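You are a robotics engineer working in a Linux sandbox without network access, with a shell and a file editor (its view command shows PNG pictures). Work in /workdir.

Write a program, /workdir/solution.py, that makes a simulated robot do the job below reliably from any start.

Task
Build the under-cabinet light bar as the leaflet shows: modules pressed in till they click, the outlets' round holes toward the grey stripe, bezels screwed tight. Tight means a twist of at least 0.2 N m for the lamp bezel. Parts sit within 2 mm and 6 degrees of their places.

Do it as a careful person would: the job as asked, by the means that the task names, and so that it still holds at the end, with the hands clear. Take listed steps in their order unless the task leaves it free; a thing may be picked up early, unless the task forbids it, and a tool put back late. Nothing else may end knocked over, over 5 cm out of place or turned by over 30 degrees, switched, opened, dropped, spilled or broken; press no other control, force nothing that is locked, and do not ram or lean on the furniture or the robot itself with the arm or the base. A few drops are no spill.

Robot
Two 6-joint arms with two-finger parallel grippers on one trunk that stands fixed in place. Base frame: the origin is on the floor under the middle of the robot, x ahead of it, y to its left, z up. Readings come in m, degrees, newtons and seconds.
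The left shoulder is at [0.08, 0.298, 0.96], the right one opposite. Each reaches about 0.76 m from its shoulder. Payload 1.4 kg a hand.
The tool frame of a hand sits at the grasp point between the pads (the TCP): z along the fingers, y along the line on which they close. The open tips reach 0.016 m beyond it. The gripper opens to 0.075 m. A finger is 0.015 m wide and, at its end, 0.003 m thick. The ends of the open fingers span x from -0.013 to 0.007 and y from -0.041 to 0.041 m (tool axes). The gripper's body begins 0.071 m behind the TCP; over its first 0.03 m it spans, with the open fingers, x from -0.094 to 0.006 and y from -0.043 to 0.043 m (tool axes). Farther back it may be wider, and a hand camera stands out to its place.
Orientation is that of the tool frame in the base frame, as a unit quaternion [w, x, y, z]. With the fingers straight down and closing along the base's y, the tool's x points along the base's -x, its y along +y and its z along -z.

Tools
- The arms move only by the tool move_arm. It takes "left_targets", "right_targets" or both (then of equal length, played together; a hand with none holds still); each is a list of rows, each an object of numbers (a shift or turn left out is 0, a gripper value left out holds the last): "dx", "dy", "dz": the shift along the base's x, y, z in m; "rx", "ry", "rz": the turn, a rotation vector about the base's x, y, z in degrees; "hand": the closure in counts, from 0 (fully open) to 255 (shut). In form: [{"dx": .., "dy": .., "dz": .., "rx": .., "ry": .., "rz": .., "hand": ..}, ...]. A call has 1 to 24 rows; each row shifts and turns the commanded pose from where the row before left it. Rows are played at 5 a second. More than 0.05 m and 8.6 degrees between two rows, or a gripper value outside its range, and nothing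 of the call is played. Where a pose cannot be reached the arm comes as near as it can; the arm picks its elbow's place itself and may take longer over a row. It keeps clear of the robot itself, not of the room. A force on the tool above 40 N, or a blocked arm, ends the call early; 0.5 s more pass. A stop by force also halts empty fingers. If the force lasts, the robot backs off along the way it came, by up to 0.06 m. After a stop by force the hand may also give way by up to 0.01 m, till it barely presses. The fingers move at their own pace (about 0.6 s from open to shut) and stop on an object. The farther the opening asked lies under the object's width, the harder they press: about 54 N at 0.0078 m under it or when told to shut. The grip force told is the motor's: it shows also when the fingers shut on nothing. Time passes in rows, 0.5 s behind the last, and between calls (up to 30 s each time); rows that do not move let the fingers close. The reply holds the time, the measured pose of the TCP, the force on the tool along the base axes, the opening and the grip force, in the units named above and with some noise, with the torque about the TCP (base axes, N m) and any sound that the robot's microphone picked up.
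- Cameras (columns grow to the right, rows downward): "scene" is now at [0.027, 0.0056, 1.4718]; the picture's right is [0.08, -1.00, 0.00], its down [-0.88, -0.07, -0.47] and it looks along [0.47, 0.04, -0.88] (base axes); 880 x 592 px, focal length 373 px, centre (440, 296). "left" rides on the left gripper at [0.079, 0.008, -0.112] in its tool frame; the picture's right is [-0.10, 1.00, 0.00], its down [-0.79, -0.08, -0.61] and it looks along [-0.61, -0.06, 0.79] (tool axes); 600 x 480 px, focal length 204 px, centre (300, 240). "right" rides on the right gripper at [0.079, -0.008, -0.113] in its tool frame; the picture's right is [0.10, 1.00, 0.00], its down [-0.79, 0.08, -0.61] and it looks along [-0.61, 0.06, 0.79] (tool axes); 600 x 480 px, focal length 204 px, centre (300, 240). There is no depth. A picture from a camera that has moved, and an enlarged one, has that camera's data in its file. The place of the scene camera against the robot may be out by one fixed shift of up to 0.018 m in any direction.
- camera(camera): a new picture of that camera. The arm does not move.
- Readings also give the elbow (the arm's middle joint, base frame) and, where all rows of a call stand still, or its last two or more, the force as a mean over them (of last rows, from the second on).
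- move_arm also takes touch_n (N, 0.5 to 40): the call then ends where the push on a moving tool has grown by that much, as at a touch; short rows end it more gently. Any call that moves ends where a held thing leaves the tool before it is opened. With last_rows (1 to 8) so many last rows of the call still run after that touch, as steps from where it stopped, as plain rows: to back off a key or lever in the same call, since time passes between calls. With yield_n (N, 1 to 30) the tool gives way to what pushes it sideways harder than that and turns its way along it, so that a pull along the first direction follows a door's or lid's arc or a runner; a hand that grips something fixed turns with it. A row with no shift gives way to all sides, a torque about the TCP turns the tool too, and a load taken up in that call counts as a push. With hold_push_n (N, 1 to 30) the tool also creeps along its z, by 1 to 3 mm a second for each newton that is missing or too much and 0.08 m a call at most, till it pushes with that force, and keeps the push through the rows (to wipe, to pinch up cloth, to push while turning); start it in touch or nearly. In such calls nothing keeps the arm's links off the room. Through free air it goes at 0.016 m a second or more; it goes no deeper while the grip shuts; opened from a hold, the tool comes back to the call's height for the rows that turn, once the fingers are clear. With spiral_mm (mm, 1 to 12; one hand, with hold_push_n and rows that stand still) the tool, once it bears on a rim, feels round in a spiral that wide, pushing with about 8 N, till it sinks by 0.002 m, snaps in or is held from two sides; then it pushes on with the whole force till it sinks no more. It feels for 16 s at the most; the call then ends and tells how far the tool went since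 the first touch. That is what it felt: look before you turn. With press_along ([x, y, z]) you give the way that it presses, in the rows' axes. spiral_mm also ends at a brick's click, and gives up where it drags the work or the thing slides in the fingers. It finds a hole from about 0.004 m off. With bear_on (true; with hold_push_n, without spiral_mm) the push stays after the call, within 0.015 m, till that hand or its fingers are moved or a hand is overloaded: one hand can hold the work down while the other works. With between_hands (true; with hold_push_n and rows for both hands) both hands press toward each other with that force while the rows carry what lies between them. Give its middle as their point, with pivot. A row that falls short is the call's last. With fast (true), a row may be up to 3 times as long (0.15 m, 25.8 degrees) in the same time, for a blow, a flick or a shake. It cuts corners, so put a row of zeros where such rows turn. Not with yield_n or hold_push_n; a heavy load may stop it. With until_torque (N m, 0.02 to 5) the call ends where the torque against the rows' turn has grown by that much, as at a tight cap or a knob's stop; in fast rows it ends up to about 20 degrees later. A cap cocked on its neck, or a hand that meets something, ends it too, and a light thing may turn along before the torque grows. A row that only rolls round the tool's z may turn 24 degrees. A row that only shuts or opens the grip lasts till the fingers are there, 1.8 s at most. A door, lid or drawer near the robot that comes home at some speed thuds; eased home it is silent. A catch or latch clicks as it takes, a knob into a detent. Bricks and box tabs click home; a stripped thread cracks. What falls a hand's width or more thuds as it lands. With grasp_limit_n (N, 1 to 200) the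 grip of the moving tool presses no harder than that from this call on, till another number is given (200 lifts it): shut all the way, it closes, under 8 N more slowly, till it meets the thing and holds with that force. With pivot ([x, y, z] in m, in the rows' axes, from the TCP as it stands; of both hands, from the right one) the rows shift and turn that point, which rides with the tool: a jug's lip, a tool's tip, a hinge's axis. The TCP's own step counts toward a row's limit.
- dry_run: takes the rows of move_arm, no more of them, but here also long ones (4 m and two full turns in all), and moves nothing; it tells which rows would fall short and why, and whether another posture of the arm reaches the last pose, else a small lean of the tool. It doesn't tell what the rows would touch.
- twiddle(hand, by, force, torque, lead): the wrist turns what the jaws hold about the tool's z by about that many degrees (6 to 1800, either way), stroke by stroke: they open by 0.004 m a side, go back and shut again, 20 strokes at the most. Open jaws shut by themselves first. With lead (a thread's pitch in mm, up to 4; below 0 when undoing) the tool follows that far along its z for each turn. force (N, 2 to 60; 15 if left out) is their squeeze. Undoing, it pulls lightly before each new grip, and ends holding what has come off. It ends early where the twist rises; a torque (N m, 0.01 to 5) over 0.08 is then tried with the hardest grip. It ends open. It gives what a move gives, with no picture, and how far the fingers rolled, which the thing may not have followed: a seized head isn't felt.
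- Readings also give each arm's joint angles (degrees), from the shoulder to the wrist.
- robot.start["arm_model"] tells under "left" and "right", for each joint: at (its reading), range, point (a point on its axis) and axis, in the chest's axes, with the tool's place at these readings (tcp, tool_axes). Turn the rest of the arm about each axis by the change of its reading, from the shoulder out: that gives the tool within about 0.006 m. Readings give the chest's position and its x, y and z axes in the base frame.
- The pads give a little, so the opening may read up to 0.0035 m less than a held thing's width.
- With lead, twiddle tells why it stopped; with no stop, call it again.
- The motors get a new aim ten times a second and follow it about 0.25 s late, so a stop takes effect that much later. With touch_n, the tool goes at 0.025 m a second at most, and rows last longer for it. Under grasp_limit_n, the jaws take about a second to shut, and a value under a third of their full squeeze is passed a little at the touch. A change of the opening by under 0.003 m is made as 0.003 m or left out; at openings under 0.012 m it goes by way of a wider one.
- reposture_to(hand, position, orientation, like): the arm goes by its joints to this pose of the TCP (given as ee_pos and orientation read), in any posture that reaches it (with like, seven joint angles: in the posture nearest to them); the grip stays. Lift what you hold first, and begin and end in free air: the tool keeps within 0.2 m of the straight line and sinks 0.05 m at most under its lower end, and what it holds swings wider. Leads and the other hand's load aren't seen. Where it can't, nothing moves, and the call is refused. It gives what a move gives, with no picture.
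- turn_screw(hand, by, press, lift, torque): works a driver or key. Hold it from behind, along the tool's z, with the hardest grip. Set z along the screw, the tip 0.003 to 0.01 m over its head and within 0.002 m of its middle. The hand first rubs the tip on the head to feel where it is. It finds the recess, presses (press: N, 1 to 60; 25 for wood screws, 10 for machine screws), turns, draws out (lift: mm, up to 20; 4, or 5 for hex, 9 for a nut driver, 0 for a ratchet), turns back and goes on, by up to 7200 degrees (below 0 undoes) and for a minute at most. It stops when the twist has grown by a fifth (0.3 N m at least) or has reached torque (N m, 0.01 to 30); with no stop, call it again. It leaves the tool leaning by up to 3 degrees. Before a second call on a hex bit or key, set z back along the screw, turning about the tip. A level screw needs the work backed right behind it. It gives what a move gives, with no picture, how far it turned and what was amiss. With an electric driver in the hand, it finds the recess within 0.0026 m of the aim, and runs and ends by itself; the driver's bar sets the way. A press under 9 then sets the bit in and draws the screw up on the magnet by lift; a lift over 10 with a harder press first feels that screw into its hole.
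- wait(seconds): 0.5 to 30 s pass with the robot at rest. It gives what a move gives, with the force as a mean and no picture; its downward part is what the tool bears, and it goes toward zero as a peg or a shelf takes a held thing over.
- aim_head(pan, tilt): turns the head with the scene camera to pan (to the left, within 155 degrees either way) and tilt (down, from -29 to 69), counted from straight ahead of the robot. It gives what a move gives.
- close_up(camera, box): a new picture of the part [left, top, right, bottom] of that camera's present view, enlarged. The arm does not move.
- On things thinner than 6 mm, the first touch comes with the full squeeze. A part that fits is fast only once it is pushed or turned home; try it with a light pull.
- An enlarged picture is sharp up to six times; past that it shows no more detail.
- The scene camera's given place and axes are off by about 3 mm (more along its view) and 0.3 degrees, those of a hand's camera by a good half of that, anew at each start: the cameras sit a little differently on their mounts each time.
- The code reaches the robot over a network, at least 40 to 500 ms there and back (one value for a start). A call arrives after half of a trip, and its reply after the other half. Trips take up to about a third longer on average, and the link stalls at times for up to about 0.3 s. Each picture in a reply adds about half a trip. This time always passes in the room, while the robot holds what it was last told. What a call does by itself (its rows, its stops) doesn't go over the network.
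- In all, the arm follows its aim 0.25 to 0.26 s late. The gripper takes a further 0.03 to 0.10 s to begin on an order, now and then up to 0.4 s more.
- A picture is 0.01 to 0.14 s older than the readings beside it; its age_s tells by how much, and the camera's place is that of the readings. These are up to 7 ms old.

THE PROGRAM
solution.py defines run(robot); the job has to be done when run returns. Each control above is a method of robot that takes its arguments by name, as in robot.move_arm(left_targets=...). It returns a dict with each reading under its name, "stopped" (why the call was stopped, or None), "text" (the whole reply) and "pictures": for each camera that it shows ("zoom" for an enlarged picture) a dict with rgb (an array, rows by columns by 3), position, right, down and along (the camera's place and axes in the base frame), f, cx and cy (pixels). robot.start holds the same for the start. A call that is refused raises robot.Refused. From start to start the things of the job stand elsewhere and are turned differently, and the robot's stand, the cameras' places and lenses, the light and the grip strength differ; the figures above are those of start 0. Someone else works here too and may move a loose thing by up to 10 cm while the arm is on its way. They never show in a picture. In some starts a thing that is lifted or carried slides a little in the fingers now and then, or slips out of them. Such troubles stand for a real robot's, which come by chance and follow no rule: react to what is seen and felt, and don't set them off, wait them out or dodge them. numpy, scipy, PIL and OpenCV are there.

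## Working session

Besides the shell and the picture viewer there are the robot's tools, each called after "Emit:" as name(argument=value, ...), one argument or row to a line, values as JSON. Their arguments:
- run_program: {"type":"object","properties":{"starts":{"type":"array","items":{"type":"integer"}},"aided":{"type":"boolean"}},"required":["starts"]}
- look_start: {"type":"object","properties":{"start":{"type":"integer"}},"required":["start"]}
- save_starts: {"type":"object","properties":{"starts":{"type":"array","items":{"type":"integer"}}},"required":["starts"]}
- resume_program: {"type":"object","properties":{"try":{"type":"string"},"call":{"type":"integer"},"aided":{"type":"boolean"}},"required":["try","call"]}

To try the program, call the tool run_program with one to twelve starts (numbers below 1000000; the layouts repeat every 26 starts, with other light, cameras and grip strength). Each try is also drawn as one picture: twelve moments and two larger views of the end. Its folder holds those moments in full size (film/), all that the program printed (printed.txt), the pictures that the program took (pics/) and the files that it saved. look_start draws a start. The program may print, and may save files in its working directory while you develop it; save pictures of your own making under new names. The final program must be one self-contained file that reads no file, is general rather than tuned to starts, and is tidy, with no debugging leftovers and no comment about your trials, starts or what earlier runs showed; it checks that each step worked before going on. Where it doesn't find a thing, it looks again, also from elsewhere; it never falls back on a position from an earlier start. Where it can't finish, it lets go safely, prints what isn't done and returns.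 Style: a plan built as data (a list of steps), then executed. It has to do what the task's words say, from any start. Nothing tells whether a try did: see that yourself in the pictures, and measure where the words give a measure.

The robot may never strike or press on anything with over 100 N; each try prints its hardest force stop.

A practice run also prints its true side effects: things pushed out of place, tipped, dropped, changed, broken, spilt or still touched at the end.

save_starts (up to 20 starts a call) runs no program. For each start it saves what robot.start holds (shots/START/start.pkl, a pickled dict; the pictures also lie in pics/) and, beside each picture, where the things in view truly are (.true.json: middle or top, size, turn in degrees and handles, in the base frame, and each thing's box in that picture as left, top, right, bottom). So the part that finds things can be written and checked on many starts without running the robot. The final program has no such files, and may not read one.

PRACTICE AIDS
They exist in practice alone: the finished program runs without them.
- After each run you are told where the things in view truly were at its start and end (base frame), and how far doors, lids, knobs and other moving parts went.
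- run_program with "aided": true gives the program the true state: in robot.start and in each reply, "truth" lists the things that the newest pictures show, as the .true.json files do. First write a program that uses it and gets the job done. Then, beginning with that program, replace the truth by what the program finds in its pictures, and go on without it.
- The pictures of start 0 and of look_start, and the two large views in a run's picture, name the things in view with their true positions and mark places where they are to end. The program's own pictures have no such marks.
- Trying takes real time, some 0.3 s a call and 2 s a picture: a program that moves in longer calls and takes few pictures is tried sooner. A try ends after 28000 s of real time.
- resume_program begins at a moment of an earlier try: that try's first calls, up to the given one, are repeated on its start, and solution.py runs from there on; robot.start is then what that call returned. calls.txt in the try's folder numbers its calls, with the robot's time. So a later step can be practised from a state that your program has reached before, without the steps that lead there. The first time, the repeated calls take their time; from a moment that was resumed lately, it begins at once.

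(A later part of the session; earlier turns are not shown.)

Emit:
run_program(
  starts=[10,6,12,9],
)

```text
start 10: the program ran to its end; ended at 99 s after 80 calls; force stops 0; side effects: none; picture: runs/039_start10/film.png
truly, at the start (base frame, m): reflector middle [0.455, -0.077, 0.746], turned 36.0 degrees; frosted lens middle [0.679, -0.235, 0.746], turned 166.0 degrees; reflector middle [0.443, 0.024, 0.746], turned -179.0 degrees; frosted lens middle [0.376, -0.152, 0.746], turned -19.0 degrees; reflector middle [0.467, -0.24, 0.746], turned -130.0 degrees; frosted lens middle [0.458, -0.164, 0.746], turned -80.0 degrees; end cover middle [0.464, -0.347, 0.755], turned 137.0 degrees; end cover middle [0.353, 0.188, 0.755], turned -35.0 degrees; lamp module middle [0.433, 0.22, 0.75], turned -37.0 degrees; lamp bezel middle [0.764, 0.196, 0.759], turned -109.0 degrees; lamp module middle [0.328, 0.061, 0.75], turned 130.0 degrees; lamp bezel middle [0.674, 0.088, 0.759], turned -80.0 degrees; lamp module middle [0.409, 0.368, 0.75], turned 167.0 degrees; lamp bezel middle [0.679, -0.004, 0.759], turned -75.0 degrees; outlet module middle [0.687, -0.093, 0.756], turned -111.0 degrees; outlet module middle [0.477, 0.096, 0.756], turned 141.0 degrees
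truly, at the end (base frame, m): reflector middle [0.455, -0.077, 0.746], turned 36.0 degrees; frosted lens middle [0.679, -0.235, 0.746], turned 166.0 degrees; reflector middle [0.443, 0.024, 0.746], turned -179.0 degrees; frosted lens middle [0.376, -0.152, 0.746], turned -19.0 degrees; reflector middle [0.467, -0.24, 0.746], turned -130.0 degrees; frosted lens middle [0.458, -0.164, 0.746], turned -80.0 degrees; end cover middle [0.464, -0.347, 0.755], turned 137.0 degrees; end cover middle [0.353, 0.188, 0.755], turned -35.0 degrees; lamp module middle [0.433, 0.22, 0.75], turned -37.0 degrees; lamp bezel middle [0.764, 0.196, 0.759], turned -109.0 degrees; lamp module middle [0.328, 0.061, 0.75], turned 130.0 degrees; lamp bezel middle [0.674, 0.088, 0.759], turned -80.0 degrees; lamp module middle [0.409, 0.368, 0.75], turned 167.0 degrees; lamp bezel middle [0.679, -0.004, 0.759], turned -75.0 degrees; outlet module middle [0.687, -0.093, 0.756], turned -111.0 degrees; outlet module middle [0.477, 0.096, 0.756], turned 141.0 degrees

start 6: the program ran to its end; ended at 109 s after 80 calls; force stops 3, the hardest at 40 N; side effects: none; picture: runs/039_start6/film.png
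truly, at the start (base frame, m): reflector middle [0.355, 0.156, 0.746], turned 138.0 degrees; frosted lens middle [0.565, -0.238, 0.746], turned -150.0 degrees; reflector middle [0.336, -0.002, 0.746], turned -99.0 degrees; frosted lens middle [0.304, 0.084, 0.746], turned 94.0 degrees; reflector middle [0.265, -0.239, 0.746], turned -69.0 degrees; frosted lens middle [0.427, -0.003, 0.746], turned -47.0 degrees; end cover middle [0.662, -0.097, 0.755], turned 155.0 degrees; end cover middle [0.24, 0.252, 0.755], turned 30.0 degrees; lamp module middle [0.4, 0.371, 0.75], turned 112.0 degrees; lamp bezel middle [0.63, 0.309, 0.759], turned -22.0 degrees; lamp module middle [0.433, 0.269, 0.75], turned -172.0 degrees; lamp bezel middle [0.533, 0.387, 0.759], turned 91.0 degrees; lamp module middle [0.429, 0.137, 0.75], turned 18.0 degrees; lamp bezel middle [0.637, 0.079, 0.759], turned -77.0 degrees; outlet module middle [0.634, 0.181, 0.756], turned 24.0 degrees; outlet module middle [0.628, -0.009, 0.756], turned 27.0 degrees
truly, at the end (base frame, m): reflector middle [0.355, 0.156, 0.746], turned 138.0 degrees; frosted lens middle [0.565, -0.238, 0.746], turned -150.0 degrees; reflector middle [0.336, -0.002, 0.746], turned -99.0 degrees; frosted lens middle [0.304, 0.084, 0.746], turned 94.0 degrees; reflector middle [0.265, -0.239, 0.746], turned -69.0 degrees; frosted lens middle [0.427, -0.003, 0.746], turned -47.0 degrees; end cover middle [0.662, -0.097, 0.755], turned 155.0 degrees; end cover middle [0.24, 0.252, 0.755], turned 30.0 degrees; lamp module middle [0.4, 0.371, 0.75], turned 112.0 degrees; lamp bezel middle [0.63, 0.309, 0.759], turned -22.0 degrees; lamp module middle [0.433, 0.269, 0.75], turned -172.0 degrees; lamp bezel middle [0.533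, 0.387, 0.759], turned 91.0 degrees; lamp module middle [0.429, 0.137, 0.75], turned 18.0 degrees; lamp bezel middle [0.637, 0.079, 0.759], turned -77.0 degrees; outlet module middle [0.634, 0.181, 0.756], turned 24.0 degrees; outlet module middle [0.628, -0.009, 0.756], turned 27.0 degrees

start 12: the program ran to its end; ended at 128 s after 80 calls; force stops 4, the hardest at 40 N; side effects: none; picture: runs/039_start12/film.png
truly, at the start (base frame, m): reflector middle [0.457, 0.201, 0.746], turned -100.0 degrees; frosted lens middle [0.702, -0.027, 0.746], turned -137.0 degrees; reflector middle [0.376, 0.439, 0.746], turned -98.0 degrees; frosted lens middle [0.666, -0.117, 0.746], turned -31.0 degrees; reflector middle [0.481, 0.053, 0.746], turned -179.0 degrees; frosted lens middle [0.523, -0.179, 0.746], turned 70.0 degrees; end cover middle [0.701, -0.187, 0.755], turned 101.0 degrees; end cover middle [0.562, 0.427, 0.755], turned 169.0 degrees; lamp module middle [0.438, 0.291, 0.75], turned -45.0 degrees; lamp bezel middle [0.697, 0.281, 0.759], turned -131.0 degrees; lamp module middle [0.403, 0.14, 0.75], turned 14.0 degrees; lamp bezel middle [0.673, 0.433, 0.759], turned 62.0 degrees; lamp module middle [0.396, 0.021, 0.75], turned 90.0 degrees; lamp bezel middle [0.688, 0.103, 0.759], turned 23.0 degrees; outlet module middle [0.482, -0.001, 0.756], turned 95.0 degrees; outlet module middle [0.597, -0.209, 0.756], turned 71.0 degrees
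truly, at the end (base frame, m): reflector middle [0.457, 0.201, 0.746], turned -100.0 degrees; frosted lens middle [0.702, -0.027, 0.746], turned -137.0 degrees; reflector middle [0.376, 0.439, 0.746], turned -98.0 degrees; frosted lens middle [0.666, -0.117, 0.746], turned -31.0 degrees; reflector middle [0.481, 0.053, 0.746], turned -179.0 degrees; frosted lens middle [0.523, -0.179, 0.746], turned 70.0 degrees; end cover middle [0.701, -0.187, 0.755], turned 101.0 degrees; end cover middle [0.562, 0.427, 0.755], turned 169.0 degrees; lamp module middle [0.438, 0.291, 0.75], turned -45.0 degrees; lamp bezel middle [0.697, 0.281, 0.759], turned -131.0 degrees; lamp module middle [0.403, 0.14, 0.75], turned 14.0 degrees; lamp bezel middle [0.673, 0.433, 0.759], turned 62.0 degrees; lamp module middle [0.396, 0.021, 0.75], turned 90.0 degrees; lamp bezel middle [0.688, 0.103, 0.759], turned 23.0 degrees; outlet module middle [0.482, -0.001, 0.756], turned 95.0 degrees; outlet module middle [0.597, -0.209, 0.756], turned 71.0 degrees

start 9: the program ran to its end; ended at 95 s after 80 calls; force stops 0; side effects: none; picture: runs/039_start9/film.png
truly, at the start (base frame, m): reflector middle [0.391, 0.141, 0.746], turned 143.0 degrees; frosted lens middle [0.429, 0.036, 0.746], turned -136.0 degrees; reflector middle [0.397, 0.246, 0.746], turned -73.0 degrees; frosted lens middle [0.489, -0.202, 0.746], turned 108.0 degrees; reflector middle [0.397, -0.152, 0.746], turned -155.0 degrees; frosted lens middle [0.655, -0.244, 0.746], turned -80.0 degrees; end cover middle [0.386, -0.037, 0.755], turned -103.0 degrees; end cover middle [0.317, 0.162, 0.755], turned -17.0 degrees; lamp module middle [0.432, 0.311, 0.75], turned -164.0 degrees;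 lamp bezel middle [0.71, 0.353, 0.759], turned 22.0 degrees; lamp module middle [0.326, 0.429, 0.75], turned 86.0 degrees; lamp bezel middle [0.674, 0.22, 0.759], turned 75.0 degrees; lamp module middle [0.559, 0.37, 0.75], turned 173.0 degrees; lamp bezel middle [0.67, 0.034, 0.759], turned 175.0 degrees; outlet module middle [0.689, -0.154, 0.756], turned -150.0 degrees; outlet module middle [0.678, -0.07, 0.756], turned 124.0 degrees
truly, at the end (base frame, m): reflector middle [0.391, 0.141, 0.746], turned 143.0 degrees; frosted lens middle [0.429, 0.036, 0.746], turned -136.0 degrees; reflector middle [0.397, 0.246, 0.746], turned -73.0 degrees; frosted lens middle [0.489, -0.202, 0.746], turned 108.0 degrees; reflector middle [0.397, -0.152, 0.746], turned -155.0 degrees; frosted lens middle [0.655, -0.244, 0.746], turned -80.0 degrees; end cover middle [0.386, -0.037, 0.755], turned -103.0 degrees; end cover middle [0.317, 0.162, 0.755], turned -17.0 degrees; lamp module middle [0.432, 0.311, 0.75], turned -164.0 degrees; lamp bezel middle [0.71, 0.353, 0.759], turned 22.0 degrees; lamp module middle [0.326, 0.429, 0.75], turned 86.0 degrees; lamp bezel middle [0.674, 0.22, 0.759], turned 75.0 degrees; lamp module middle [0.559, 0.37, 0.75], turned 173.0 degrees; lamp bezel middle [0.67, 0.034, 0.759], turned 175.0 degrees; outlet module middle [0.689, -0.154, 0.756], turned -150.0 degrees; outlet module middle [0.678, -0.07, 0.756], turned 124.0 degrees
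```

```bash
cd /workdir; for s in 10 6 12 9; do echo == $s; cut -c1-250 runs/039_start$s/out.txt; done
```

```text
== 10
  22 calibrated {'left': np.int64(6), 'right': np.int64(6)} [575.2 -29.8  -0.1] [ 0.8  1.3 -7.5  0.2  0.   0.2]
  22 SIDE left [-25.5   0.2  -4.4] [ 1.4 -0.8 -0.9 -4.6  3.6  1.5  0.2  0.1  2.3]
  24 e 45 q [-28.2  51.7  43.9  70.2   1.1   2.3] aim [-27.9  51.9  44.2  68.6   0.5   0.6] rep 43.900000000000006 share 0.93 pos [492.2  58.3 863.2] err [-1.3 -0.5 -1.9] [ 0.1  0.3 -0.6] true spare 59.5
  26 e 30 q [-27.7  58.9  26.9  78.2  -0.1   0.8] aim [-27.3  59.4  29.2  77.9  -0.5  -0.6] rep 27.3 share 0.92 pos [518.6  49.7 881.3] err [-1.4  2.2 -3. ] [0.3 0.2 0. ] true spare 38.2
  28 e 24 q [-27.7  62.3  21.1  81.3  -0.    0.8] aim [-27.3  62.4  23.2  80.9  -0.1  -0.6] rep 21.400000000000002 share 0.91 pos [521.9  47.9 877.3] err [-3.1  3.  -4.1] [0.3 0.4 0.1] true spare 34.4
  30 e 20 q [-27.7  63.7  18.3  82.8   0.1   0.9] aim [-27.3  64.4  19.2  82.9  -0.1  -0.6] rep 18.3 share 0.93 pos [523.1  47.5 877. ] err [-5.1  4.1 -4.4] [0.3 0.5 0.1] true spare 34.4
  32 e 17 q [-27.7  65.2  15.4  84.2   0.    0.9] aim [-27.3  65.9  16.2  84.4  -0.2  -0.6] rep 14.7 share 0.93 pos [525.   46.4 877.8] err [-6.9  5.1 -5.2] [0.4 0.5 0.1] true spare 34.4
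  34 e 14 q [-27.7  69.5   8.7  88.4   0.    0.8] aim [-27.3  67.4  13.2  85.9  -0.3  -0.6] rep 9.099999999999998 share 0.92 pos [523.2  47.4 867.8] err [-10.1   6.9  -5.4] [0.3 0.5 0.1] true spare 35.3
  36 e 11 q [-27.7  72.6   1.3  91.4   0.    0.7] aim [-27.3  66.1  11.8  85.6  -0.3  -0.6] rep 3.8999999999999986 share 0.69 pos [527.3  45.3 872.2] err [ -8.1   5.7 -11.2] [-0.2 -0.4 -0.5] true spare 37.8
  38 e 8 q [-27.7  73.    0.5  91.8   0.    0.7] aim [-27.3  67.6   8.8  87.1  -0.3  -0.6] rep 3.8999999999999986 share 0.72 pos [527.2  45.3 872.3] err [ -9.8   4.4 -10.5] [ 0.1 -0.6 -0.1] true spare 38.8
  40 e 5 q [-27.7  72.7   1.   91.6   0.    0.7] aim [-27.3  69.1   5.8  88.6  -0.3  -0.6] rep 3.8999999999999986 share 0.69 pos [527.2  45.4 872.4] err [ -8.5   5.4 -11.1] [-0.1 -0.5 -0.4] true spare 38.0
  42 e 2 q [-27.7  71.3   4.6  89.7   0.1   0.7] aim [-27.3  70.6   2.8  90.1  -0.4  -0.6] rep 4.699999999999999 share 0.65 pos [526.6  45.6 869. ] err [-13.1   1.8  -6.8] [0.9 0.6 0.5] true spare 33.3
  44 e 8 q [-27.7  69.6   7.9  88.4   0.    0.7] aim [-27.3  67.6   8.8  87.1  -0.5  -0.6] rep 8.0 share 0.92 pos [525.1  46.6 870.3] err [-9.2  6.4  0.1] [-0.2 -0.6  0.2] true spare 37.3
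  46 e 14 q [-27.7  66.   13.5  85.2  -0.    0.7] aim [-27.3  64.6  14.8  84.1  -0.5  -0.6] rep 12.899999999999999 share 0.55 pos [525.5  46.4 878. ] err [-15.6  -7.4  -5.6] [0.5 1.8 0. ] true spare 30.3
  48 e 20 q [-27.7  62.2  19.4  82.4   0.1   0.8] aim [-27.3  61.6  20.8  81.1  -0.3  -0.6] rep 19.599999999999998 share 0.92 pos [523.   47.9 885.1] err [-6.9  4.9 -5.9] [0.5 0.6 0.2] true spare 36.3
  50 e 30 q [-27.6  58.3  30.6  77.4   0.    0.7] aim [-27.3  56.6  30.8  76.1  -0.4  -0.6] rep 30.499999999999996 share 0.93 pos [509.4  55.3 866.7] err [-1.8  2.6 -2.4] [0.4 0.3 0.1] true spare 41.8
  51 SIDE right [-4.6  1.9 -0.7] [ 0.  -0.2 -0.2 -0.7  0.5 -0.9  0.4  0.1  2. ]
  53 e 45 q [22.9 51.1 44.5 69.1 -0.5 -0.4] aim [22.6 51.6 44.3 68.8 -0.5 -0.6] rep 44.599999999999994 share 0.90 pos [ 516.7 -105.4  857.2] err [-0.4  2.  -0. ] [ 0.1 -0.   0.5] true spare 41.5
  55 e 30 q [22.3 57.4 31.3 76.3 -0.   0.4] aim [21.8 59.1 29.3 77.7  0.5  0.6] rep 31.3 share 0.90 pos [ 534.5 -101.6  863.2] err [-0.5 -0.4 -0.1] [-0.1  0.1  0. ] true spare 22.5
  57 e 24 q [22.3 62.1 22.  81.3  0.   0.4] aim [21.8 62.1 23.3 80.7  0.5 -0.6] rep 22.3 share 0.90 pos [541.9 -98.7 865. ] err [-0.9 -0.6 -0.2] [-0.2 -0.1  0.2] true spare 14.2
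  59 e 20 q [22.3 63.3 19.5 82.5  0.   0.4] aim [21.8 64.1 19.3 82.7  0.4 -0.6] rep 19.999999999999996 share 0.91 pos [544.2 -97.9 865.5] err [-0.5 -0.4  0.1] [-0.1  0.1  0.1] true spare 10.9
  61 e 17 q [22.2 64.1 17.8 83.2 -0.1  0.4] aim [21.8 65.6 16.3 84.2  0.2 -0.6] rep 17.7 share 0.90 pos [545.8 -97.5 866.2] err [-0.5 -0.5 -0. ] [-0.   0.1  0.2] true spare 9.8
  63 e 14 q [22.2 65.5 15.1 84.5 -0.1  0.4] aim [21.8 67.1 13.3 85.7  0.4 -0.6] rep 14.8 share 0.91 pos [547.6 -96.8 866. ] err [-0.5 -0.6  0.1] [-0.1  0.1  0.1] true spare 7.9
  65 e 11 q [22.2 67.5 11.  86.6  0.   0.4] aim [21.8 68.6 10.3 87.2  0.4 -0.6] rep 11.099999999999998 share 0.92 pos [549.3 -96.4 866.6] err [-0.5 -0.5  0.2] [-0.1  0.1  0.1] true spare 5.8
  67 e 8 q [22.2 68.8  8.3 88.  -0.1  0.3] aim [21.8 70.1  7.3 88.7  0.2 -0.6] rep 7.099999999999998 share 0.92 pos [550.4 -95.9 866.9] err [-0.1 -0.2  0.3] [-0.1  0.1  0.2] true spare 4.4
  69 e 5 q [22.2 70.2  5.4 89.4  0.1  0.3] aim [21.8 71.6  4.3 90.2  0.4 -0.6] rep 4.599999999999998 share 0.91 pos [551.5 -95.8 867.2] err [0.3 0.1 0.4] [-0.2 -0.1  0.1] true spare 3.8
  71 e 2 q [22.2 70.6  4.7 89.8  0.   0.2] aim [21.8 73.1  1.3 91.7  0.  -0.6] rep 3.1999999999999993 share 0.91 pos [551.4 -96.2 866.8] err [1.2 0.5 0.5] [-0.1  0.1  0.2] true spare 2.1
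  73 e 8 q [22.2 69.2  8.8 87.3 -0.1  0.1] aim [21.9 67.9  8.7 87.3 -0.  -0.6] rep 9.8 share 0.91 pos [550.7 -96.9 859.5] err [ 0.2 -0.1 -0.1] [-0.1  0.   0.2] true spare 4.5
  75 e 14 q [22.2 66.2 15.2 83.9 -0.1  0. ] aim [22.  64.9 14.7 84.3  0.2 -0.6] rep 15.399999999999999 share 0.90 pos [548.2 -97.9 858. ] err [-0.1  0.1 -0. ] [-0.1  0.   0.2] true spare 7.7
  77 e 20 q [22.3 63.5 20.5 81.4  0.1  0. ] aim [22.  61.9 20.7 81.3  0.3 -0.6] rep 20.400000000000002 share 0.90 pos [544.5 -99.1 858.3] err [-0.4 -0.2  0. ] [-0.1 -0.2  0.2] true spare 12.5
  79 e 30 q [22.3 59.  29.4 77.   0.1  0. ] aim [21.9 56.9 30.7 76.3 -0.1 -0.6] rep 29.2 share 0.90 pos [ 536.6 -102.4  857.1] err [-0.6 -0.8 -0.1] [-0.  -0.2  0.2] true spare 21.6
== 6
  22 calibrated {'left': np.int64(6), 'right': np.int64(6)} [525.5  70.6   0. ] [ -1.9  -4.3 -10.    0.2   0.   -0.1]
  22 SIDE left [16.5 -1.6 -2.9] [-0.6 -0.4  0.3  3.7 -1.9 -0.2  0.2  0.2  2.3]
  24 e 45 q [-20.7  51.3  43.2  69.6   0.3  -0.3] aim [-20.4  51.7  44.1  68.8   0.4   0.6] rep 43.2 share 0.91 pos [527.8 128.7 858. ] err [-1.1 -1.7 -0.2] [-0.   0.  -0.3] true spare 23.3
  26 e 30 q [-20.2  58.5  29.1  77.7   0.3  -0.2] aim [-19.6  59.2  29.1  77.7  -0.6   0.6] rep 28.999999999999996 share 0.92 pos [543.5 124.5 861.8] err [-3.5  1.4 -0.8] [ 0.1 -0.  -0.1] true spare 6.5
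  28 e 24 q [-20.2  61.7  22.2  81.2   0.1  -0.3] aim [-19.6  62.2  23.1  80.7  -0.6   0.6] rep 22.7 share 0.90 pos [549.9 122.  864.9] err [-5.3  2.1 -1. ] [ 0.1  0.1 -0.1] true spare 1.0
  30 e 20 q [-20.2  64.1  18.8  82.6   0.2  -0.2] aim [-19.6  64.2  19.1  82.7  -0.6   0.6] rep 18.7 share 0.91 pos [552.8 121.3 859.8] err [-6.8  2.9 -2.2] [ 0.1  0.4 -0.1] true spare -1.2
  32 e 17 q [-20.2  65.9  14.3  85.    0.1  -0.2] aim [-19.6  65.7  16.1  84.2  -0.6   0.6] rep 15.099999999999998 share 0.90 pos [556.  120.2 864.2] err [-9.6  4.  -2.9] [ 0.1  0.4 -0.1] true spare -1.1
  34 e 14 q [-20.2  66.3  13.3  85.6   0.1  -0.2] aim [-19.6  67.2  13.1  85.7  -0.6   0.6] rep 14.0 share 0.67 pos [556.3 120.1 864.8] err [-9.3  3.8 -6.2] [-0.4  0.3 -0.5] true spare 0.1
  35   ** stopped in row 5 (left hand): the force on the tool passed its limit at 40 N (the readings are from after the stop); the commanded pose is now the measured one
  36 e 11 q [-20.2  71.6  13.   87.    0.2  -0.3] aim [-20.2  71.6  13.   87.    0.2  -0.3] rep 13.3 share 0.91 pos [541.7 124.8 821.5] err [-6.9  4.1  2.4] [-0.5 -1.5 -0. ] true spare 2.3
  38 e 8 q [-19.8  63.8  13.1  84.7  -0.    0.2] aim [-19.6  67.8   7.1  88.7  -0.6   0.6] rep 13.5 share 0.89 pos [564.6 121.1 885.8] err [-10.5   3.8  -2.7] [ 0.1  0.3 -0.1] true spare -0.2
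  40 e 5 q [-20.1  66.4  11.8  85.6   0.1   0.1] aim [-20.4  71.7   4.1  90.2  -0.3  -0.6] rep 12.599999999999998 share 0.68 pos [562.1 122.  870.7] err [-11.2   4.2  -7.8] [-0.5  0.7 -0.4] true spare 0.3
  41   ** stopped in row 4 (left hand): the force on the tool passed its limit at 40 N (the readings are from after the stop); the commanded pose is now the measured one
  42 e 2 q [-19.9  68.3  15.4  85.6   0.1   0.1] aim [-19.9  68.3  15.4  85.6   0.1   0.1] rep 15.099999999999998 share 0.91 pos [546.8 127.3 839. ] err [-6.2  2.8  2.4] [-0.4 -1.2  0.2] true spare 1.3
  43   ** stopped in row 5 (left hand): the force on the tool passed its limit at 40 N (the readings are from after the stop); the commanded pose is now the measured one
  44 e 8 q [-20.   69.6  12.3  86.1   0.1   0.1] aim [-20.   69.6  12.3  86.1   0.1   0.1] rep 12.3 share 0.91 pos [553.1 125.1 841.3] err [-14.    5.3  -7.9] [0.3 0.8 0.1] true spare 1.4
  46 e 14 q [-20.   64.2  14.   84.1   0.   -0.1] aim [-20.   64.8  14.9  84.3  -0.5  -0.6] rep 14.399999999999999 share 0.89 pos [563.6 121.3 879.2] err [-9.4  3.9 -3.6] [0.1 0.3 0.1] true spare -0.6
  48 e 20 q [-19.9  61.8  19.6  81.3  -0.   -0.1] aim [-20.   61.8  20.9  81.3  -0.5  -0.1] rep 19.400000000000002 share 0.90 pos [559.5 123.7 875. ] err [-6.6  1.9 -2.4] [ 0.1  0.1 -0.1] true spare 0.4
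  50 e 30 q [-20.1  56.8  29.5  76.4  -0.    0.1] aim [-20.2  56.8  30.9  76.3  -0.5   0.4] rep 29.599999999999998 share 0.90 pos [550.2 125.9 873.5] err [-3.4  2.  -1.5] [ 0.  -0.1  0. ] true spare 7.4
  51 SIDE right [ 7.8  2.7 -2.2] [-0.3 -0.5  0.5  1.5 -0.3 -2.5  0.3  0.2  2.4]
  53 e 45 q [34.2 52.1 42.8 71.3 -0.4  0.2] aim [34.  51.6 44.3 68.8 -0.6 -0.6] rep 42.7 share 0.87 pos [469.7 -28.1 852.5] err [-1.8  1.2 -0.7] [0.  0.  0.5] true spare 30.7
  55 e 30 q [33.8 60.6 25.2 80.4  0.7  0.1] aim [33.4 59.1 29.3 77.7  0.6 -0.6] rep 25.3 share 0.86 pos [491.7 -18.2 860.3] err [-1.5 -1.8 -0.9] [-0.3  0.1  0.1] true spare 7.5
  57 e 24 q [33.8 65.2 16.2 83.5  0.6  0.1] aim [33.4 62.1 23.3 79.3 -0.6 -0.6] rep 16.599999999999998 share 0.88 pos [501.8 -11.9 860.8] err [-1.8 -1.7 -1.5] [-0.1 -0.1  0.2] true spare 1.4
  59 e 20 q [33.8 65.  13.2 85.8  0.7  0.1] aim [33.4 61.9 20.7 81.3 -0.6 -0.6] rep 13.399999999999999 share 0.88 pos [503.  -11.3 874.5] err [-2.8 -2.4 -0.5] [-0.1 -0.1  0.2] true spare 0.4
  61 e 17 q [33.8 66.5 10.6 87.1  0.6  0.1] aim [33.4 63.4 17.7 82.8 -0.6 -0.6] rep 9.8 share 0.87 pos [503.9 -10.9 872.6] err [-4.3 -3.2 -1.2] [-0.1 -0.   0.2] true spare 0.7
  63 e 14 q [33.8 69.7  3.6 90.7  0.7  0. ] aim [33.4 64.9 14.7 84.3 -0.6 -0.6] rep 4.899999999999999 share 0.88 pos [506.   -9.2 875.4] err [-6.1 -4.7 -2.1] [-0.1 -0.   0.1] true spare 1.2
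  65 e 11 q [33.8 69.7  3.6 90.7  0.7  0. ] aim [33.4 66.4 11.7 85.8 -0.6 -0.6] rep 4.899999999999999 share 0.88 pos [506.   -9.2 875.4] err [-6.  -4.7 -2.1] [-0.1 -0.   0.1] true spare 1.1
  67 e 8 q [33.8 71.6  1.8 91.9  0.6  0.1] aim [33.4 67.9  8.7 87.3 -0.6 -0.6] rep 0.1999999999999993 share 0.87 pos [503.8 -10.8 867. ] err [-6.  -4.6 -2.3] [-0.1  0.   0.1] true spare 0.6
  69 e 5 q [33.7 72.7  0.  93.1  0.5  0.2] aim [33.4 69.4  5.7 88.8 -0.6 -0.6] rep 1.6999999999999993 share 0.86 pos [502.9 -11.6 864.9] err [-6.2 -4.6 -2.3] [-0.2  0.   0.1] true spare 0.4
  71 e 2 q [33.7 72.7  0.  93.1  0.5  0.2] aim [33.4 70.9  2.7 90.3 -0.6 -0.6] rep 1.6999999999999993 share 0.86 pos [502.9 -11.6 864.9] err [-6.7 -4.6 -2.3] [-0.2 -0.2  0.2] true spare 1.8
  73 e 8 q [33.7 69.6  9.7 88.7  0.5  0.1] aim [33.4 67.9  8.7 87.3 -0.6 -0.6] rep 10.2 share 0.88 pos [496.7 -15.6 849.9] err [-5.1 -3.9 -2.4] [-0.3 -0.2  0.2] true spare 1.7
  75 e 14 q [33.7 66.2 14.7 85.3  0.6  0.2] aim [33.4 64.9 14.7 84.3 -0.6 -0.6] rep 14.5 share 0.87 pos [499.2 -14.2 857.1] err [-3.1 -2.7 -1.7] [-0.2  0.   0.1] true spare 1.1
  77 e 20 q [33.7 63.6 20.8 82.1  0.5  0. ] aim [33.4 61.9 20.7 81.3 -0.6 -0.6] rep 20.499999999999996 share 0.87 pos [495.8 -16.7 853.1] err [-2.5 -2.  -1.7] [-0.3 -0.1  0.1] true spare 5.0
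  79 e 30 q [33.7 58.2 31.4 77.   0.5  0.1] aim [33.5 56.9 30.7 76.3 -0.6 -0.6] rep 31.099999999999998 share 0.87 pos [486.2 -23.3 852.4] err [-1.4 -1.4 -1.3] [-0.3 -0.   0.1] true spare 14.3
== 12
  22 calibrated {'left': np.int64(6), 'right': np.int64(6)} [576.1 120.1  -0.1] [-2.5 -5.5 -5.5  0.2 -0.1 -0.1]
  22 SIDE left [12.2 -4.   2.2] [-0.2 -0.   0.6  2.1 -1.2  2.6  0.2  0.2  2.5]
  24 e 45 q [-13.7  51.   44.3  69.5   0.9  -0.5] aim [-13.4  51.7  44.2  68.8   0.3  -0. ] rep 44.599999999999994 share 0.94 pos [541.8 183.9 856.8] err [-1.  -2.6  0.8] [-0.3 -0.2 -0.2] true spare 27.8
  26 e 30 q [-13.1  58.3  29.3  77.5   0.1   0.1] aim [-12.8  59.2  29.2  77.7  -0.6   0.6] rep 29.099999999999998 share 0.94 pos [563.  184.3 862.7] err [-2.3  0.4  0.5] [-0.   0.2 -0.1] true spare 6.3
  28 e 24 q [-13.   61.4  23.   80.4   0.1   0. ] aim [-12.8  62.2  23.2  80.7  -0.6  -0.3] rep 23.3 share 0.93 pos [570.7 182.9 864.8] err [-3.5  0.4  0.3] [-0.   0.1  0.1] true spare 1.0
  30 e 20 q [-13.1  63.   20.1  82.    0.1   0.1] aim [-13.   64.2  19.2  82.7  -0.6  -0.3] rep 19.8 share 0.94 pos [572.5 182.6 864.3] err [-4.3  0.9 -0.1] [-0.   0.3  0.1] true spare -1.4
  32 e 17 q [-13.1  64.5  17.   83.5   0.1   0.1] aim [-13.   65.7  16.2  84.2  -0.6  -0.5] rep 16.3 share 0.93 pos [574.8 181.9 864.5] err [-6.4  1.  -0.7] [0.  0.2 0.1] true spare -1.2
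  34 e 14 q [-13.1  66.8  12.8  85.7   0.1   0. ] aim [-12.9  67.2  13.2  85.7  -0.6  -0.5] rep 13.399999999999999 share 0.93 pos [576.8 181.9 863.3] err [-8.7  1.5 -1.4] [0.  0.3 0.1] true spare -1.6
  36 e 11 q [-13.1  68.7  10.9  87.5   0.2   0.1] aim [-13.   68.7  10.2  87.2  -0.6  -0.5] rep 10.7 share 0.94 pos [572.5 182.8 854.8] err [-12.6   2.4  -2.9] [0.  0.4 0.1] true spare 1.5
  38 e 8 q [-13.1  70.5  11.5  88.5   0.1   0.1] aim [-13.   70.2   7.2  88.7  -0.6  -0.5] rep 12.0 share 0.92 pos [562.8 184.9 837.4] err [-11.9   2.8  -2.9] [0.  0.3 0.1] true spare 1.4
  40 e 5 q [-13.1  71.   10.4  89.1   0.   -0.3] aim [-12.9  71.2   4.2  90.2  -0.6  -0.5] rep 10.8 share 0.93 pos [563.1 184.8 837.2] err [-12.5   2.5  -2.7] [0.  0.3 0.1] true spare 1.5
  42 e 2 q [-13.1  70.4  11.8  88.4   0.1  -0.1] aim [-12.9  73.2   1.2  91.7  -0.6   0.6] rep 11.7 share 0.93 pos [562.5 184.6 837.4] err [-12.1   2.8  -2.8] [ 0.   0.2 -0. ] true spare 1.9
  44 e 8 q [-13.1  71.7   8.3  89.7   0.1   0.2] aim [-12.9  67.8   7.2  87.3  -0.6   0.6] rep 8.0 share 0.93 pos [565.1 184.4 838.3] err [-12.6   2.6  -2.9] [ 0.   0.  -0.1] true spare 1.8
  46 e 14 q [-13.1  67.7  11.7  86.2   0.1  -0.1] aim [-13.   64.8  14.8  84.3  -0.6  -0.6] rep 11.399999999999999 share 0.93 pos [576.2 182.  858.8] err [-10.    2.   -2.2] [-0.   0.2  0.1] true spare -0.2
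  48 e 20 q [-13.1  64.5  17.9  83.    0.1   0. ] aim [-13.   61.8  20.8  81.3  -0.6   0.3] rep 18.099999999999998 share 0.93 pos [573.3 182.7 859.6] err [-5.1  0.9 -1. ] [ 0.   0.1 -0. ] true spare -1.4
  50 e 30 q [-13.1  59.3  28.   78.    0.   -0.1] aim [-13.   56.8  30.8  76.3  -0.6   0.3] rep 28.2 share 0.93 pos [564.2 184.5 859.6] err [-2.3  0.8 -0.3] [-0.   0.1 -0. ] true spare 5.0
  51 SIDE right [18.   1.7 -2.8] [-0.2 -0.4  0.5  4.  -0.  -1.   0.2  0.2  2.4]
  53 e 45 q [35.1 50.4 45.6 69.  -0.5  1.4] aim [35.2 51.7 44.2 68.7 -0.5  0.5] rep 45.599999999999994 share 0.98 pos [465.5 -26.9 854.1] err [-1.5  1.3 -2. ] [ 0.  -0.3  0.1] true spare 29.5
  55 e 30 q [34.6 57.4 31.  76.2 -0.1  0.2] aim [34.6 59.2 29.2 77.8  0.6 -0.5] rep 31.2 share 0.96 pos [486.4 -16.3 860.9] err [-1.1 -1.9 -1.9] [-0.2  0.1  0.2] true spare 7.1
  57 e 24 q [34.9 60.6 25.  79.4  0.2  0.3] aim [35.2 62.2 23.2 80.8  0.6 -0.5] rep 25.2 share 0.96 pos [491.3 -13.5 861.1] err [-2.6 -3.3 -2.7] [-0.3 -0.2  0.1] true spare 3.1
  59 e 20 q [34.9 62.1 21.7 80.9  0.   0.2] aim [35.2 64.2 19.2 82.8 -0.6 -0.5] rep 21.599999999999998 share 0.96 pos [494.9 -11.6 862.5] err [-3.7 -3.7 -2.4] [-0.2  0.2  0.2] true spare -0.1
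  61 e 17 q [34.9 63.5 19.1 82.2 -0.   0.3] aim [35.2 65.7 16.2 84.3 -0.6 -0.5] rep 18.900000000000002 share 0.96 pos [496.3 -10.3 862.3] err [-5.5 -4.3 -3.1] [-0.4  0.  -0.1] true spare -0.0
  63 e 14 q [34.8 64.7 16.4 83.5 -0.1  0.2] aim [35.2 67.2 13.2 85.8 -0.5 -0.5] rep 16.099999999999998 share 0.96 pos [498.5  -9.1 864.3] err [-7.9 -5.1 -3.5] [-0.5  0.  -0.1] true spare 0.2
  65 e 11 q [34.9 67.4 14.1 85.9  0.   0.2] aim [35.2 68.7 10.2 87.3 -0.  -0.5] rep 13.899999999999999 share 0.97 pos [493.  -12.7 851.2] err [-10.8  -8.2  -4.9] [-0.2  0.3 -0. ] true spare 2.5
  66   ** stopped in row 3 (right hand): the force on the tool passed its limit at 40 N (the readings are from after the stop); the commanded pose is now the measured one
  67 e 8 q [34.9 70.3 15.4 85.6  0.1  0.3] aim [34.9 70.3 15.4 85.6  0.1  0.3] rep 15.099999999999998 share 0.97 pos [484.7 -18.1 820.6] err [-4.6 -3.3  3.2] [ 1.1 -1.6  0.1] true spare 2.9
  68   ** stopped in row 5 (right hand): the force on the tool passed its limit at 40 N (the readings are from after the stop); the commanded pose is now the measured one
  69 e 5 q [34.9 69.1 11.9 86.6  0.1  0.1] aim [34.9 69.1 11.9 86.6  0.1  0.1] rep 12.099999999999998 share 0.67 pos [494.2 -11.5 845.9] err [ -8.8   0.1 -12.2] [-0.8 -0.8 -0.4] true spare -0.7
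  70   ** stopped in row 4 (right hand): the force on the tool passed its limit at 40 N (the readings are from after the stop); the commanded pose is now the measured one
  71 e 2 q [34.9 70.5 13.4 85.7  0.  -0. ] aim [34.9 70.5 13.4 85.7  0.  -0. ] rep 13.3 share 0.97 pos [490.3 -14.2 827.2] err [-8.2 -6.6 -1. ] [ 0.5 -0.6  0. ] true spare 2.7
  72   ** stopped in row 4 (right hand): the force on the tool passed its limit at 40 N (the readings are from after the stop); the commanded pose is now the measured one
  73 e 8 q [34.8 66.3 12.6 86.3 -0.1 -0. ] aim [34.8 66.3 12.6 86.3 -0.1 -0. ] rep 12.399999999999999 share 0.97 pos [497.5 -10.1 864.4] err [-11.2  -8.3  -4.8] [-0.1  0.4  0. ] true spare 2.1
  75 e 14 q [35.  64.6 15.5 82.9  0.   0. ] aim [35.2 64.8 14.8 84.2 -0.1 -0. ] rep 15.3 share 0.93 pos [502.3  -5.4 867.6] err [-7.3 -6.2 -4.5] [-0.4 -0.1 -0.3] true spare 0.5
  77 e 20 q [34.9 62.7 19.7 81.  -0.1 -0. ] aim [34.9 61.8 20.8 81.2 -0.2 -0.1] rep 19.900000000000002 share 0.93 pos [498.7  -7.2 865.8] err [-4.4 -4.6 -3.8] [-0.3 -0.1 -0.2] true spare 0.4
  79 e 30 q [34.9 57.1 30.5 75.4  0.  -0. ] aim [34.9 56.8 30.8 76.2  0.2  0. ] rep 30.3 share 0.95 pos [490.9 -12.5 864.6] err [-1.3 -3.3 -2.8] [-0.1 -0.1 -0.1] true spare 8.4
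== 9
  22 calibrated {'left': np.int64(6), 'right': np.int64(6)} [575.   71.1   0.2] [-0.6 -3.2 -5.2  0.2 -0.   0.2]
  22 SIDE left [ 3.6 -2.8 -3.1] [-0.  -0.4 -0.   1.3 -1.   0.7  0.3  0.3  2.5]
  24 e 45 q [-19.   50.8  44.4  69.5   0.5  -0.7] aim [-18.5  51.7  44.3  68.8   0.3   0.2] rep 44.400000000000006 share 0.92 pos [527.  140.4 857.6] err [-0.7 -2.1  0.6] [-0.2 -0.1 -0.3] true spare 35.9
  26 e 30 q [-18.4  58.1  29.6  77.4   0.1  -0.1] aim [-17.9  59.2  29.3  77.7  -0.5   0.6] rep 29.599999999999998 share 0.93 pos [547.3 137.5 863.3] err [-0.9  1.   0.8] [ 0.1  0.1 -0. ] true spare 14.6
  28 e 24 q [-18.4  61.6  22.7  80.8   0.1  -0.1] aim [-17.9  62.2  23.3  80.7  -0.5   0.6] rep 22.900000000000002 share 0.92 pos [553.9 135.2 864.3] err [-1.5  1.   0.6] [ 0.   0.2 -0.1] true spare 7.7
  30 e 20 q [-18.4  63.2  19.4  82.5   0.1  -0.1] aim [-17.9  64.2  19.3  82.7  -0.5   0.6] rep 19.400000000000002 share 0.92 pos [556.5 134.7 865.2] err [-1.9  1.   0.4] [ 0.   0.2 -0.1] true spare 5.6
  32 e 17 q [-18.4  64.6  16.4  84.    0.1   0.1] aim [-17.9  65.7  16.3  84.2  -0.5   0.6] rep 15.899999999999999 share 0.92 pos [558.8 134.2 866.4] err [-2.5  1.1  0.2] [ 0.   0.3 -0.1] true spare 3.7
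  34 e 14 q [-18.3  67.2  12.7  86.1   0.2  -0. ] aim [-17.9  67.2  13.3  85.7  -0.5   0.1] rep 12.7 share 0.91 pos [558.7 134.7 859.9] err [-3.4  1.6 -0.6] [ 0.1  0.5 -0. ] true spare 2.0
  36 e 11 q [-18.3  67.1  11.4  86.3   0.2   0. ] aim [-17.9  68.7  10.3  87.2  -0.5   0.1] rep 11.099999999999998 share 0.91 pos [562.1 133.6 866.8] err [-4.1  1.7 -0.2] [ 0.   0.2 -0. ] true spare 3.0
  38 e 8 q [-18.3  69.3   7.2  88.4   0.1   0. ] aim [-17.9  70.2   7.3  88.7  -0.5   0.1] rep 7.899999999999999 share 0.91 pos [563.5 133.2 865.6] err [-5.9  2.2 -1.1] [0.1 0.2 0. ] true spare 3.2
  40 e 5 q [-18.3  68.7   8.5  87.7   0.1   0. ] aim [-17.9  71.7   4.3  90.2  -0.5   0. ] rep 7.899999999999999 share 0.92 pos [563.6 133.3 865.6] err [-5.9  2.2 -1.1] [0.1 0.3 0. ] true spare 3.5
  42 e 2 q [-18.3  70.3   5.1  89.5   0.1  -0.1] aim [-17.9  73.2   1.3  91.7  -0.5  -0.1] rep 4.699999999999999 share 0.92 pos [564.1 133.3 865.6] err [-7.1  2.7 -1.2] [0.1 0.3 0. ] true spare 3.9
  44 e 8 q [-18.2  69.8   7.6  88.5   0.2  -0.1] aim [-17.9  67.8   8.7  87.3  -0.5   0.2] rep 8.0 share 0.93 pos [560.5 134.6 857.9] err [-5.3  2.1 -1.2] [ 0.   0.2 -0. ] true spare 2.8
  46 e 14 q [-18.3  67.2  12.4  86.3   0.1   0. ] aim [-17.9  64.8  14.7  84.3  -0.5   0.4] rep 13.2 share 0.93 pos [558.6 135.4 859.6] err [-3.1  1.5 -0.3] [ 0.   0.1 -0. ] true spare 2.7
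  48 e 20 q [-18.2  63.7  19.5  82.4   0.   -0. ] aim [-17.9  61.8  20.7  81.3  -0.5   0.2] rep 19.7 share 0.93 pos [555.9 136.9 859.2] err [-2.1  1.1 -0.2] [0.  0.1 0. ] true spare 6.3
  50 e 30 q [-18.2  58.5  30.2  76.9   0.   -0. ] aim [-17.9  56.8  30.7  76.3  -0.5   0.2] rep 29.999999999999996 share 0.92 pos [546.5 140.1 856.4] err [-1.1  0.8  0.1] [ 0.   0.2 -0. ] true spare 15.1
  51 SIDE right [-13.7  -8.5   3. ] [-0.4 -0.1 -0.1 -3.4 -2.8  2.2  0.3  0.1  2.4]
  53 e 45 q [31.2 51.  44.6 69.9 -0.9 -1.3] aim [31.5 51.9 44.1 68.7 -0.6 -0.6] rep 44.599999999999994 share 0.93 pos [476.3 -40.4 860.7] err [-0.5 -0.7 -0.3] [-0.2  0.2 -0. ] true spare 53.0
  55 e 30 q [31.  58.5 27.8 77.2 -0.1 -0.4] aim [31.2 59.4 29.1 77.8  0.6  0.6] rep 27.7 share 0.93 pos [502.9 -26.3 874.3] err [-1.6 -2.3 -1. ] [-0.3 -0.  -0.2] true spare 31.8
  57 e 24 q [31.2 61.9 22.2 80.8  0.  -0.1] aim [31.4 62.4 23.1 80.8  0.6  0.6] rep 22.400000000000002 share 0.93 pos [503.4 -25.4 869.1] err [-3.4 -3.5 -1.3] [-0.3  0.1 -0.2] true spare 28.4
  59 e 20 q [31.1 63.9 18.  82.8 -0.1 -0.2] aim [31.2 64.4 19.1 82.8  0.5  0.6] rep 18.400000000000002 share 0.91 pos [507.  -23.5 870.8] err [-3.6 -3.9 -1.5] [-0.3  0.3 -0.2] true spare 24.4
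  61 e 17 q [31.1 66.  13.4 84.9 -0.  -0.1] aim [31.3 65.9 16.1 84.3  0.6  0.6] rep 13.899999999999999 share 0.92 pos [510.6 -21.1 873.4] err [-5.  -4.3 -2.1] [-0.3  0.3 -0.3] true spare 23.0
  63 e 14 q [31.1 67.7 11.8 86.3  0.1 -0.2] aim [31.3 67.4 14.9 85.8  0.6  0.6] rep 11.099999999999998 share 0.92 pos [508.4 -22.8 865.9] err [-6.8 -5.6 -3.6] [-0.4  0.6 -0.3] true spare 23.6
  65 e 11 q [31.1 71.   2.9 90.2 -0.  -0. ] aim [31.3 66.1 10.1 87.3 -0.2  0.6] rep 4.099999999999998 share 0.92 pos [513.6 -20.1 872.8] err [-7.3 -5.  -1.2] [-0.3  0.2 -0.2] true spare 22.3
  67 e 8 q [31.1 71.5  2.5 90.7 -0.1 -0.2] aim [31.3 67.6  8.9 87.2 -0.2  0.6] rep 4.300000000000001 share 0.93 pos [512.  -21.4 871. ] err [-8.2 -5.2 -2.4] [-0.2  0.2 -0.2] true spare 23.4
  69 e 5 q [31.2 70.2  4.1 89.3  0.  -0. ] aim [31.4 69.1  5.9 88.7  0.2  0.6] rep 4.899999999999999 share 0.93 pos [514.2 -19.4 876.3] err [-6.5 -4.6 -1.5] [-0.2  0.  -0.2] true spare 22.2
  71 e 2 q [31.1 73.7  0.  92.1  0.  -0. ] aim [31.2 73.4  1.1 91.8  0.1  0.6] rep 3.8999999999999986 share 0.93 pos [510.9 -22.1 863.6] err [-2.  -2.1 -3.4] [-0.7  0.9 -0.1] true spare 13.4
  73 e 8 q [31.1 72.4  1.7 91.2 -0.1 -0.2] aim [31.4 67.6  8.9 87.2  0.1  0.6] rep 3.0 share 0.93 pos [510.8 -21.4 866.2] err [-4.6 -3.9 -1.6] [-0.3 -0.  -0.2] true spare 20.2
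  75 e 14 q [31.1 67.  13.7 85.7  0.1 -0.1] aim [31.3 64.6 14.9 84.2  0.4  0.6] rep 14.0 share 0.94 pos [504.8 -25.2 861. ] err [-7.6 -5.3 -2.4] [-0.3  0.1 -0.2] true spare 26.9
  77 e 20 q [31.1 63.8 20.1 82.2 -0.  -0.1] aim [31.3 61.6 20.9 81.2 -0.1  0.6] rep 20.400000000000002 share 0.93 pos [502.5 -26.2 860.7] err [-3.1 -3.3 -1.1] [-0.2  0.2 -0.2] true spare 25.5
  79 e 30 q [31.1 59.1 31.  77.3  0.   0. ] aim [31.3 56.6 30.9 76.2  0.2  0.6] rep 30.999999999999996 share 0.93 pos [489.9 -34.2 851.6] err [-2.6 -1.8 -0.8] [-0.4 -0.2 -0.2] true spare 36.3
```

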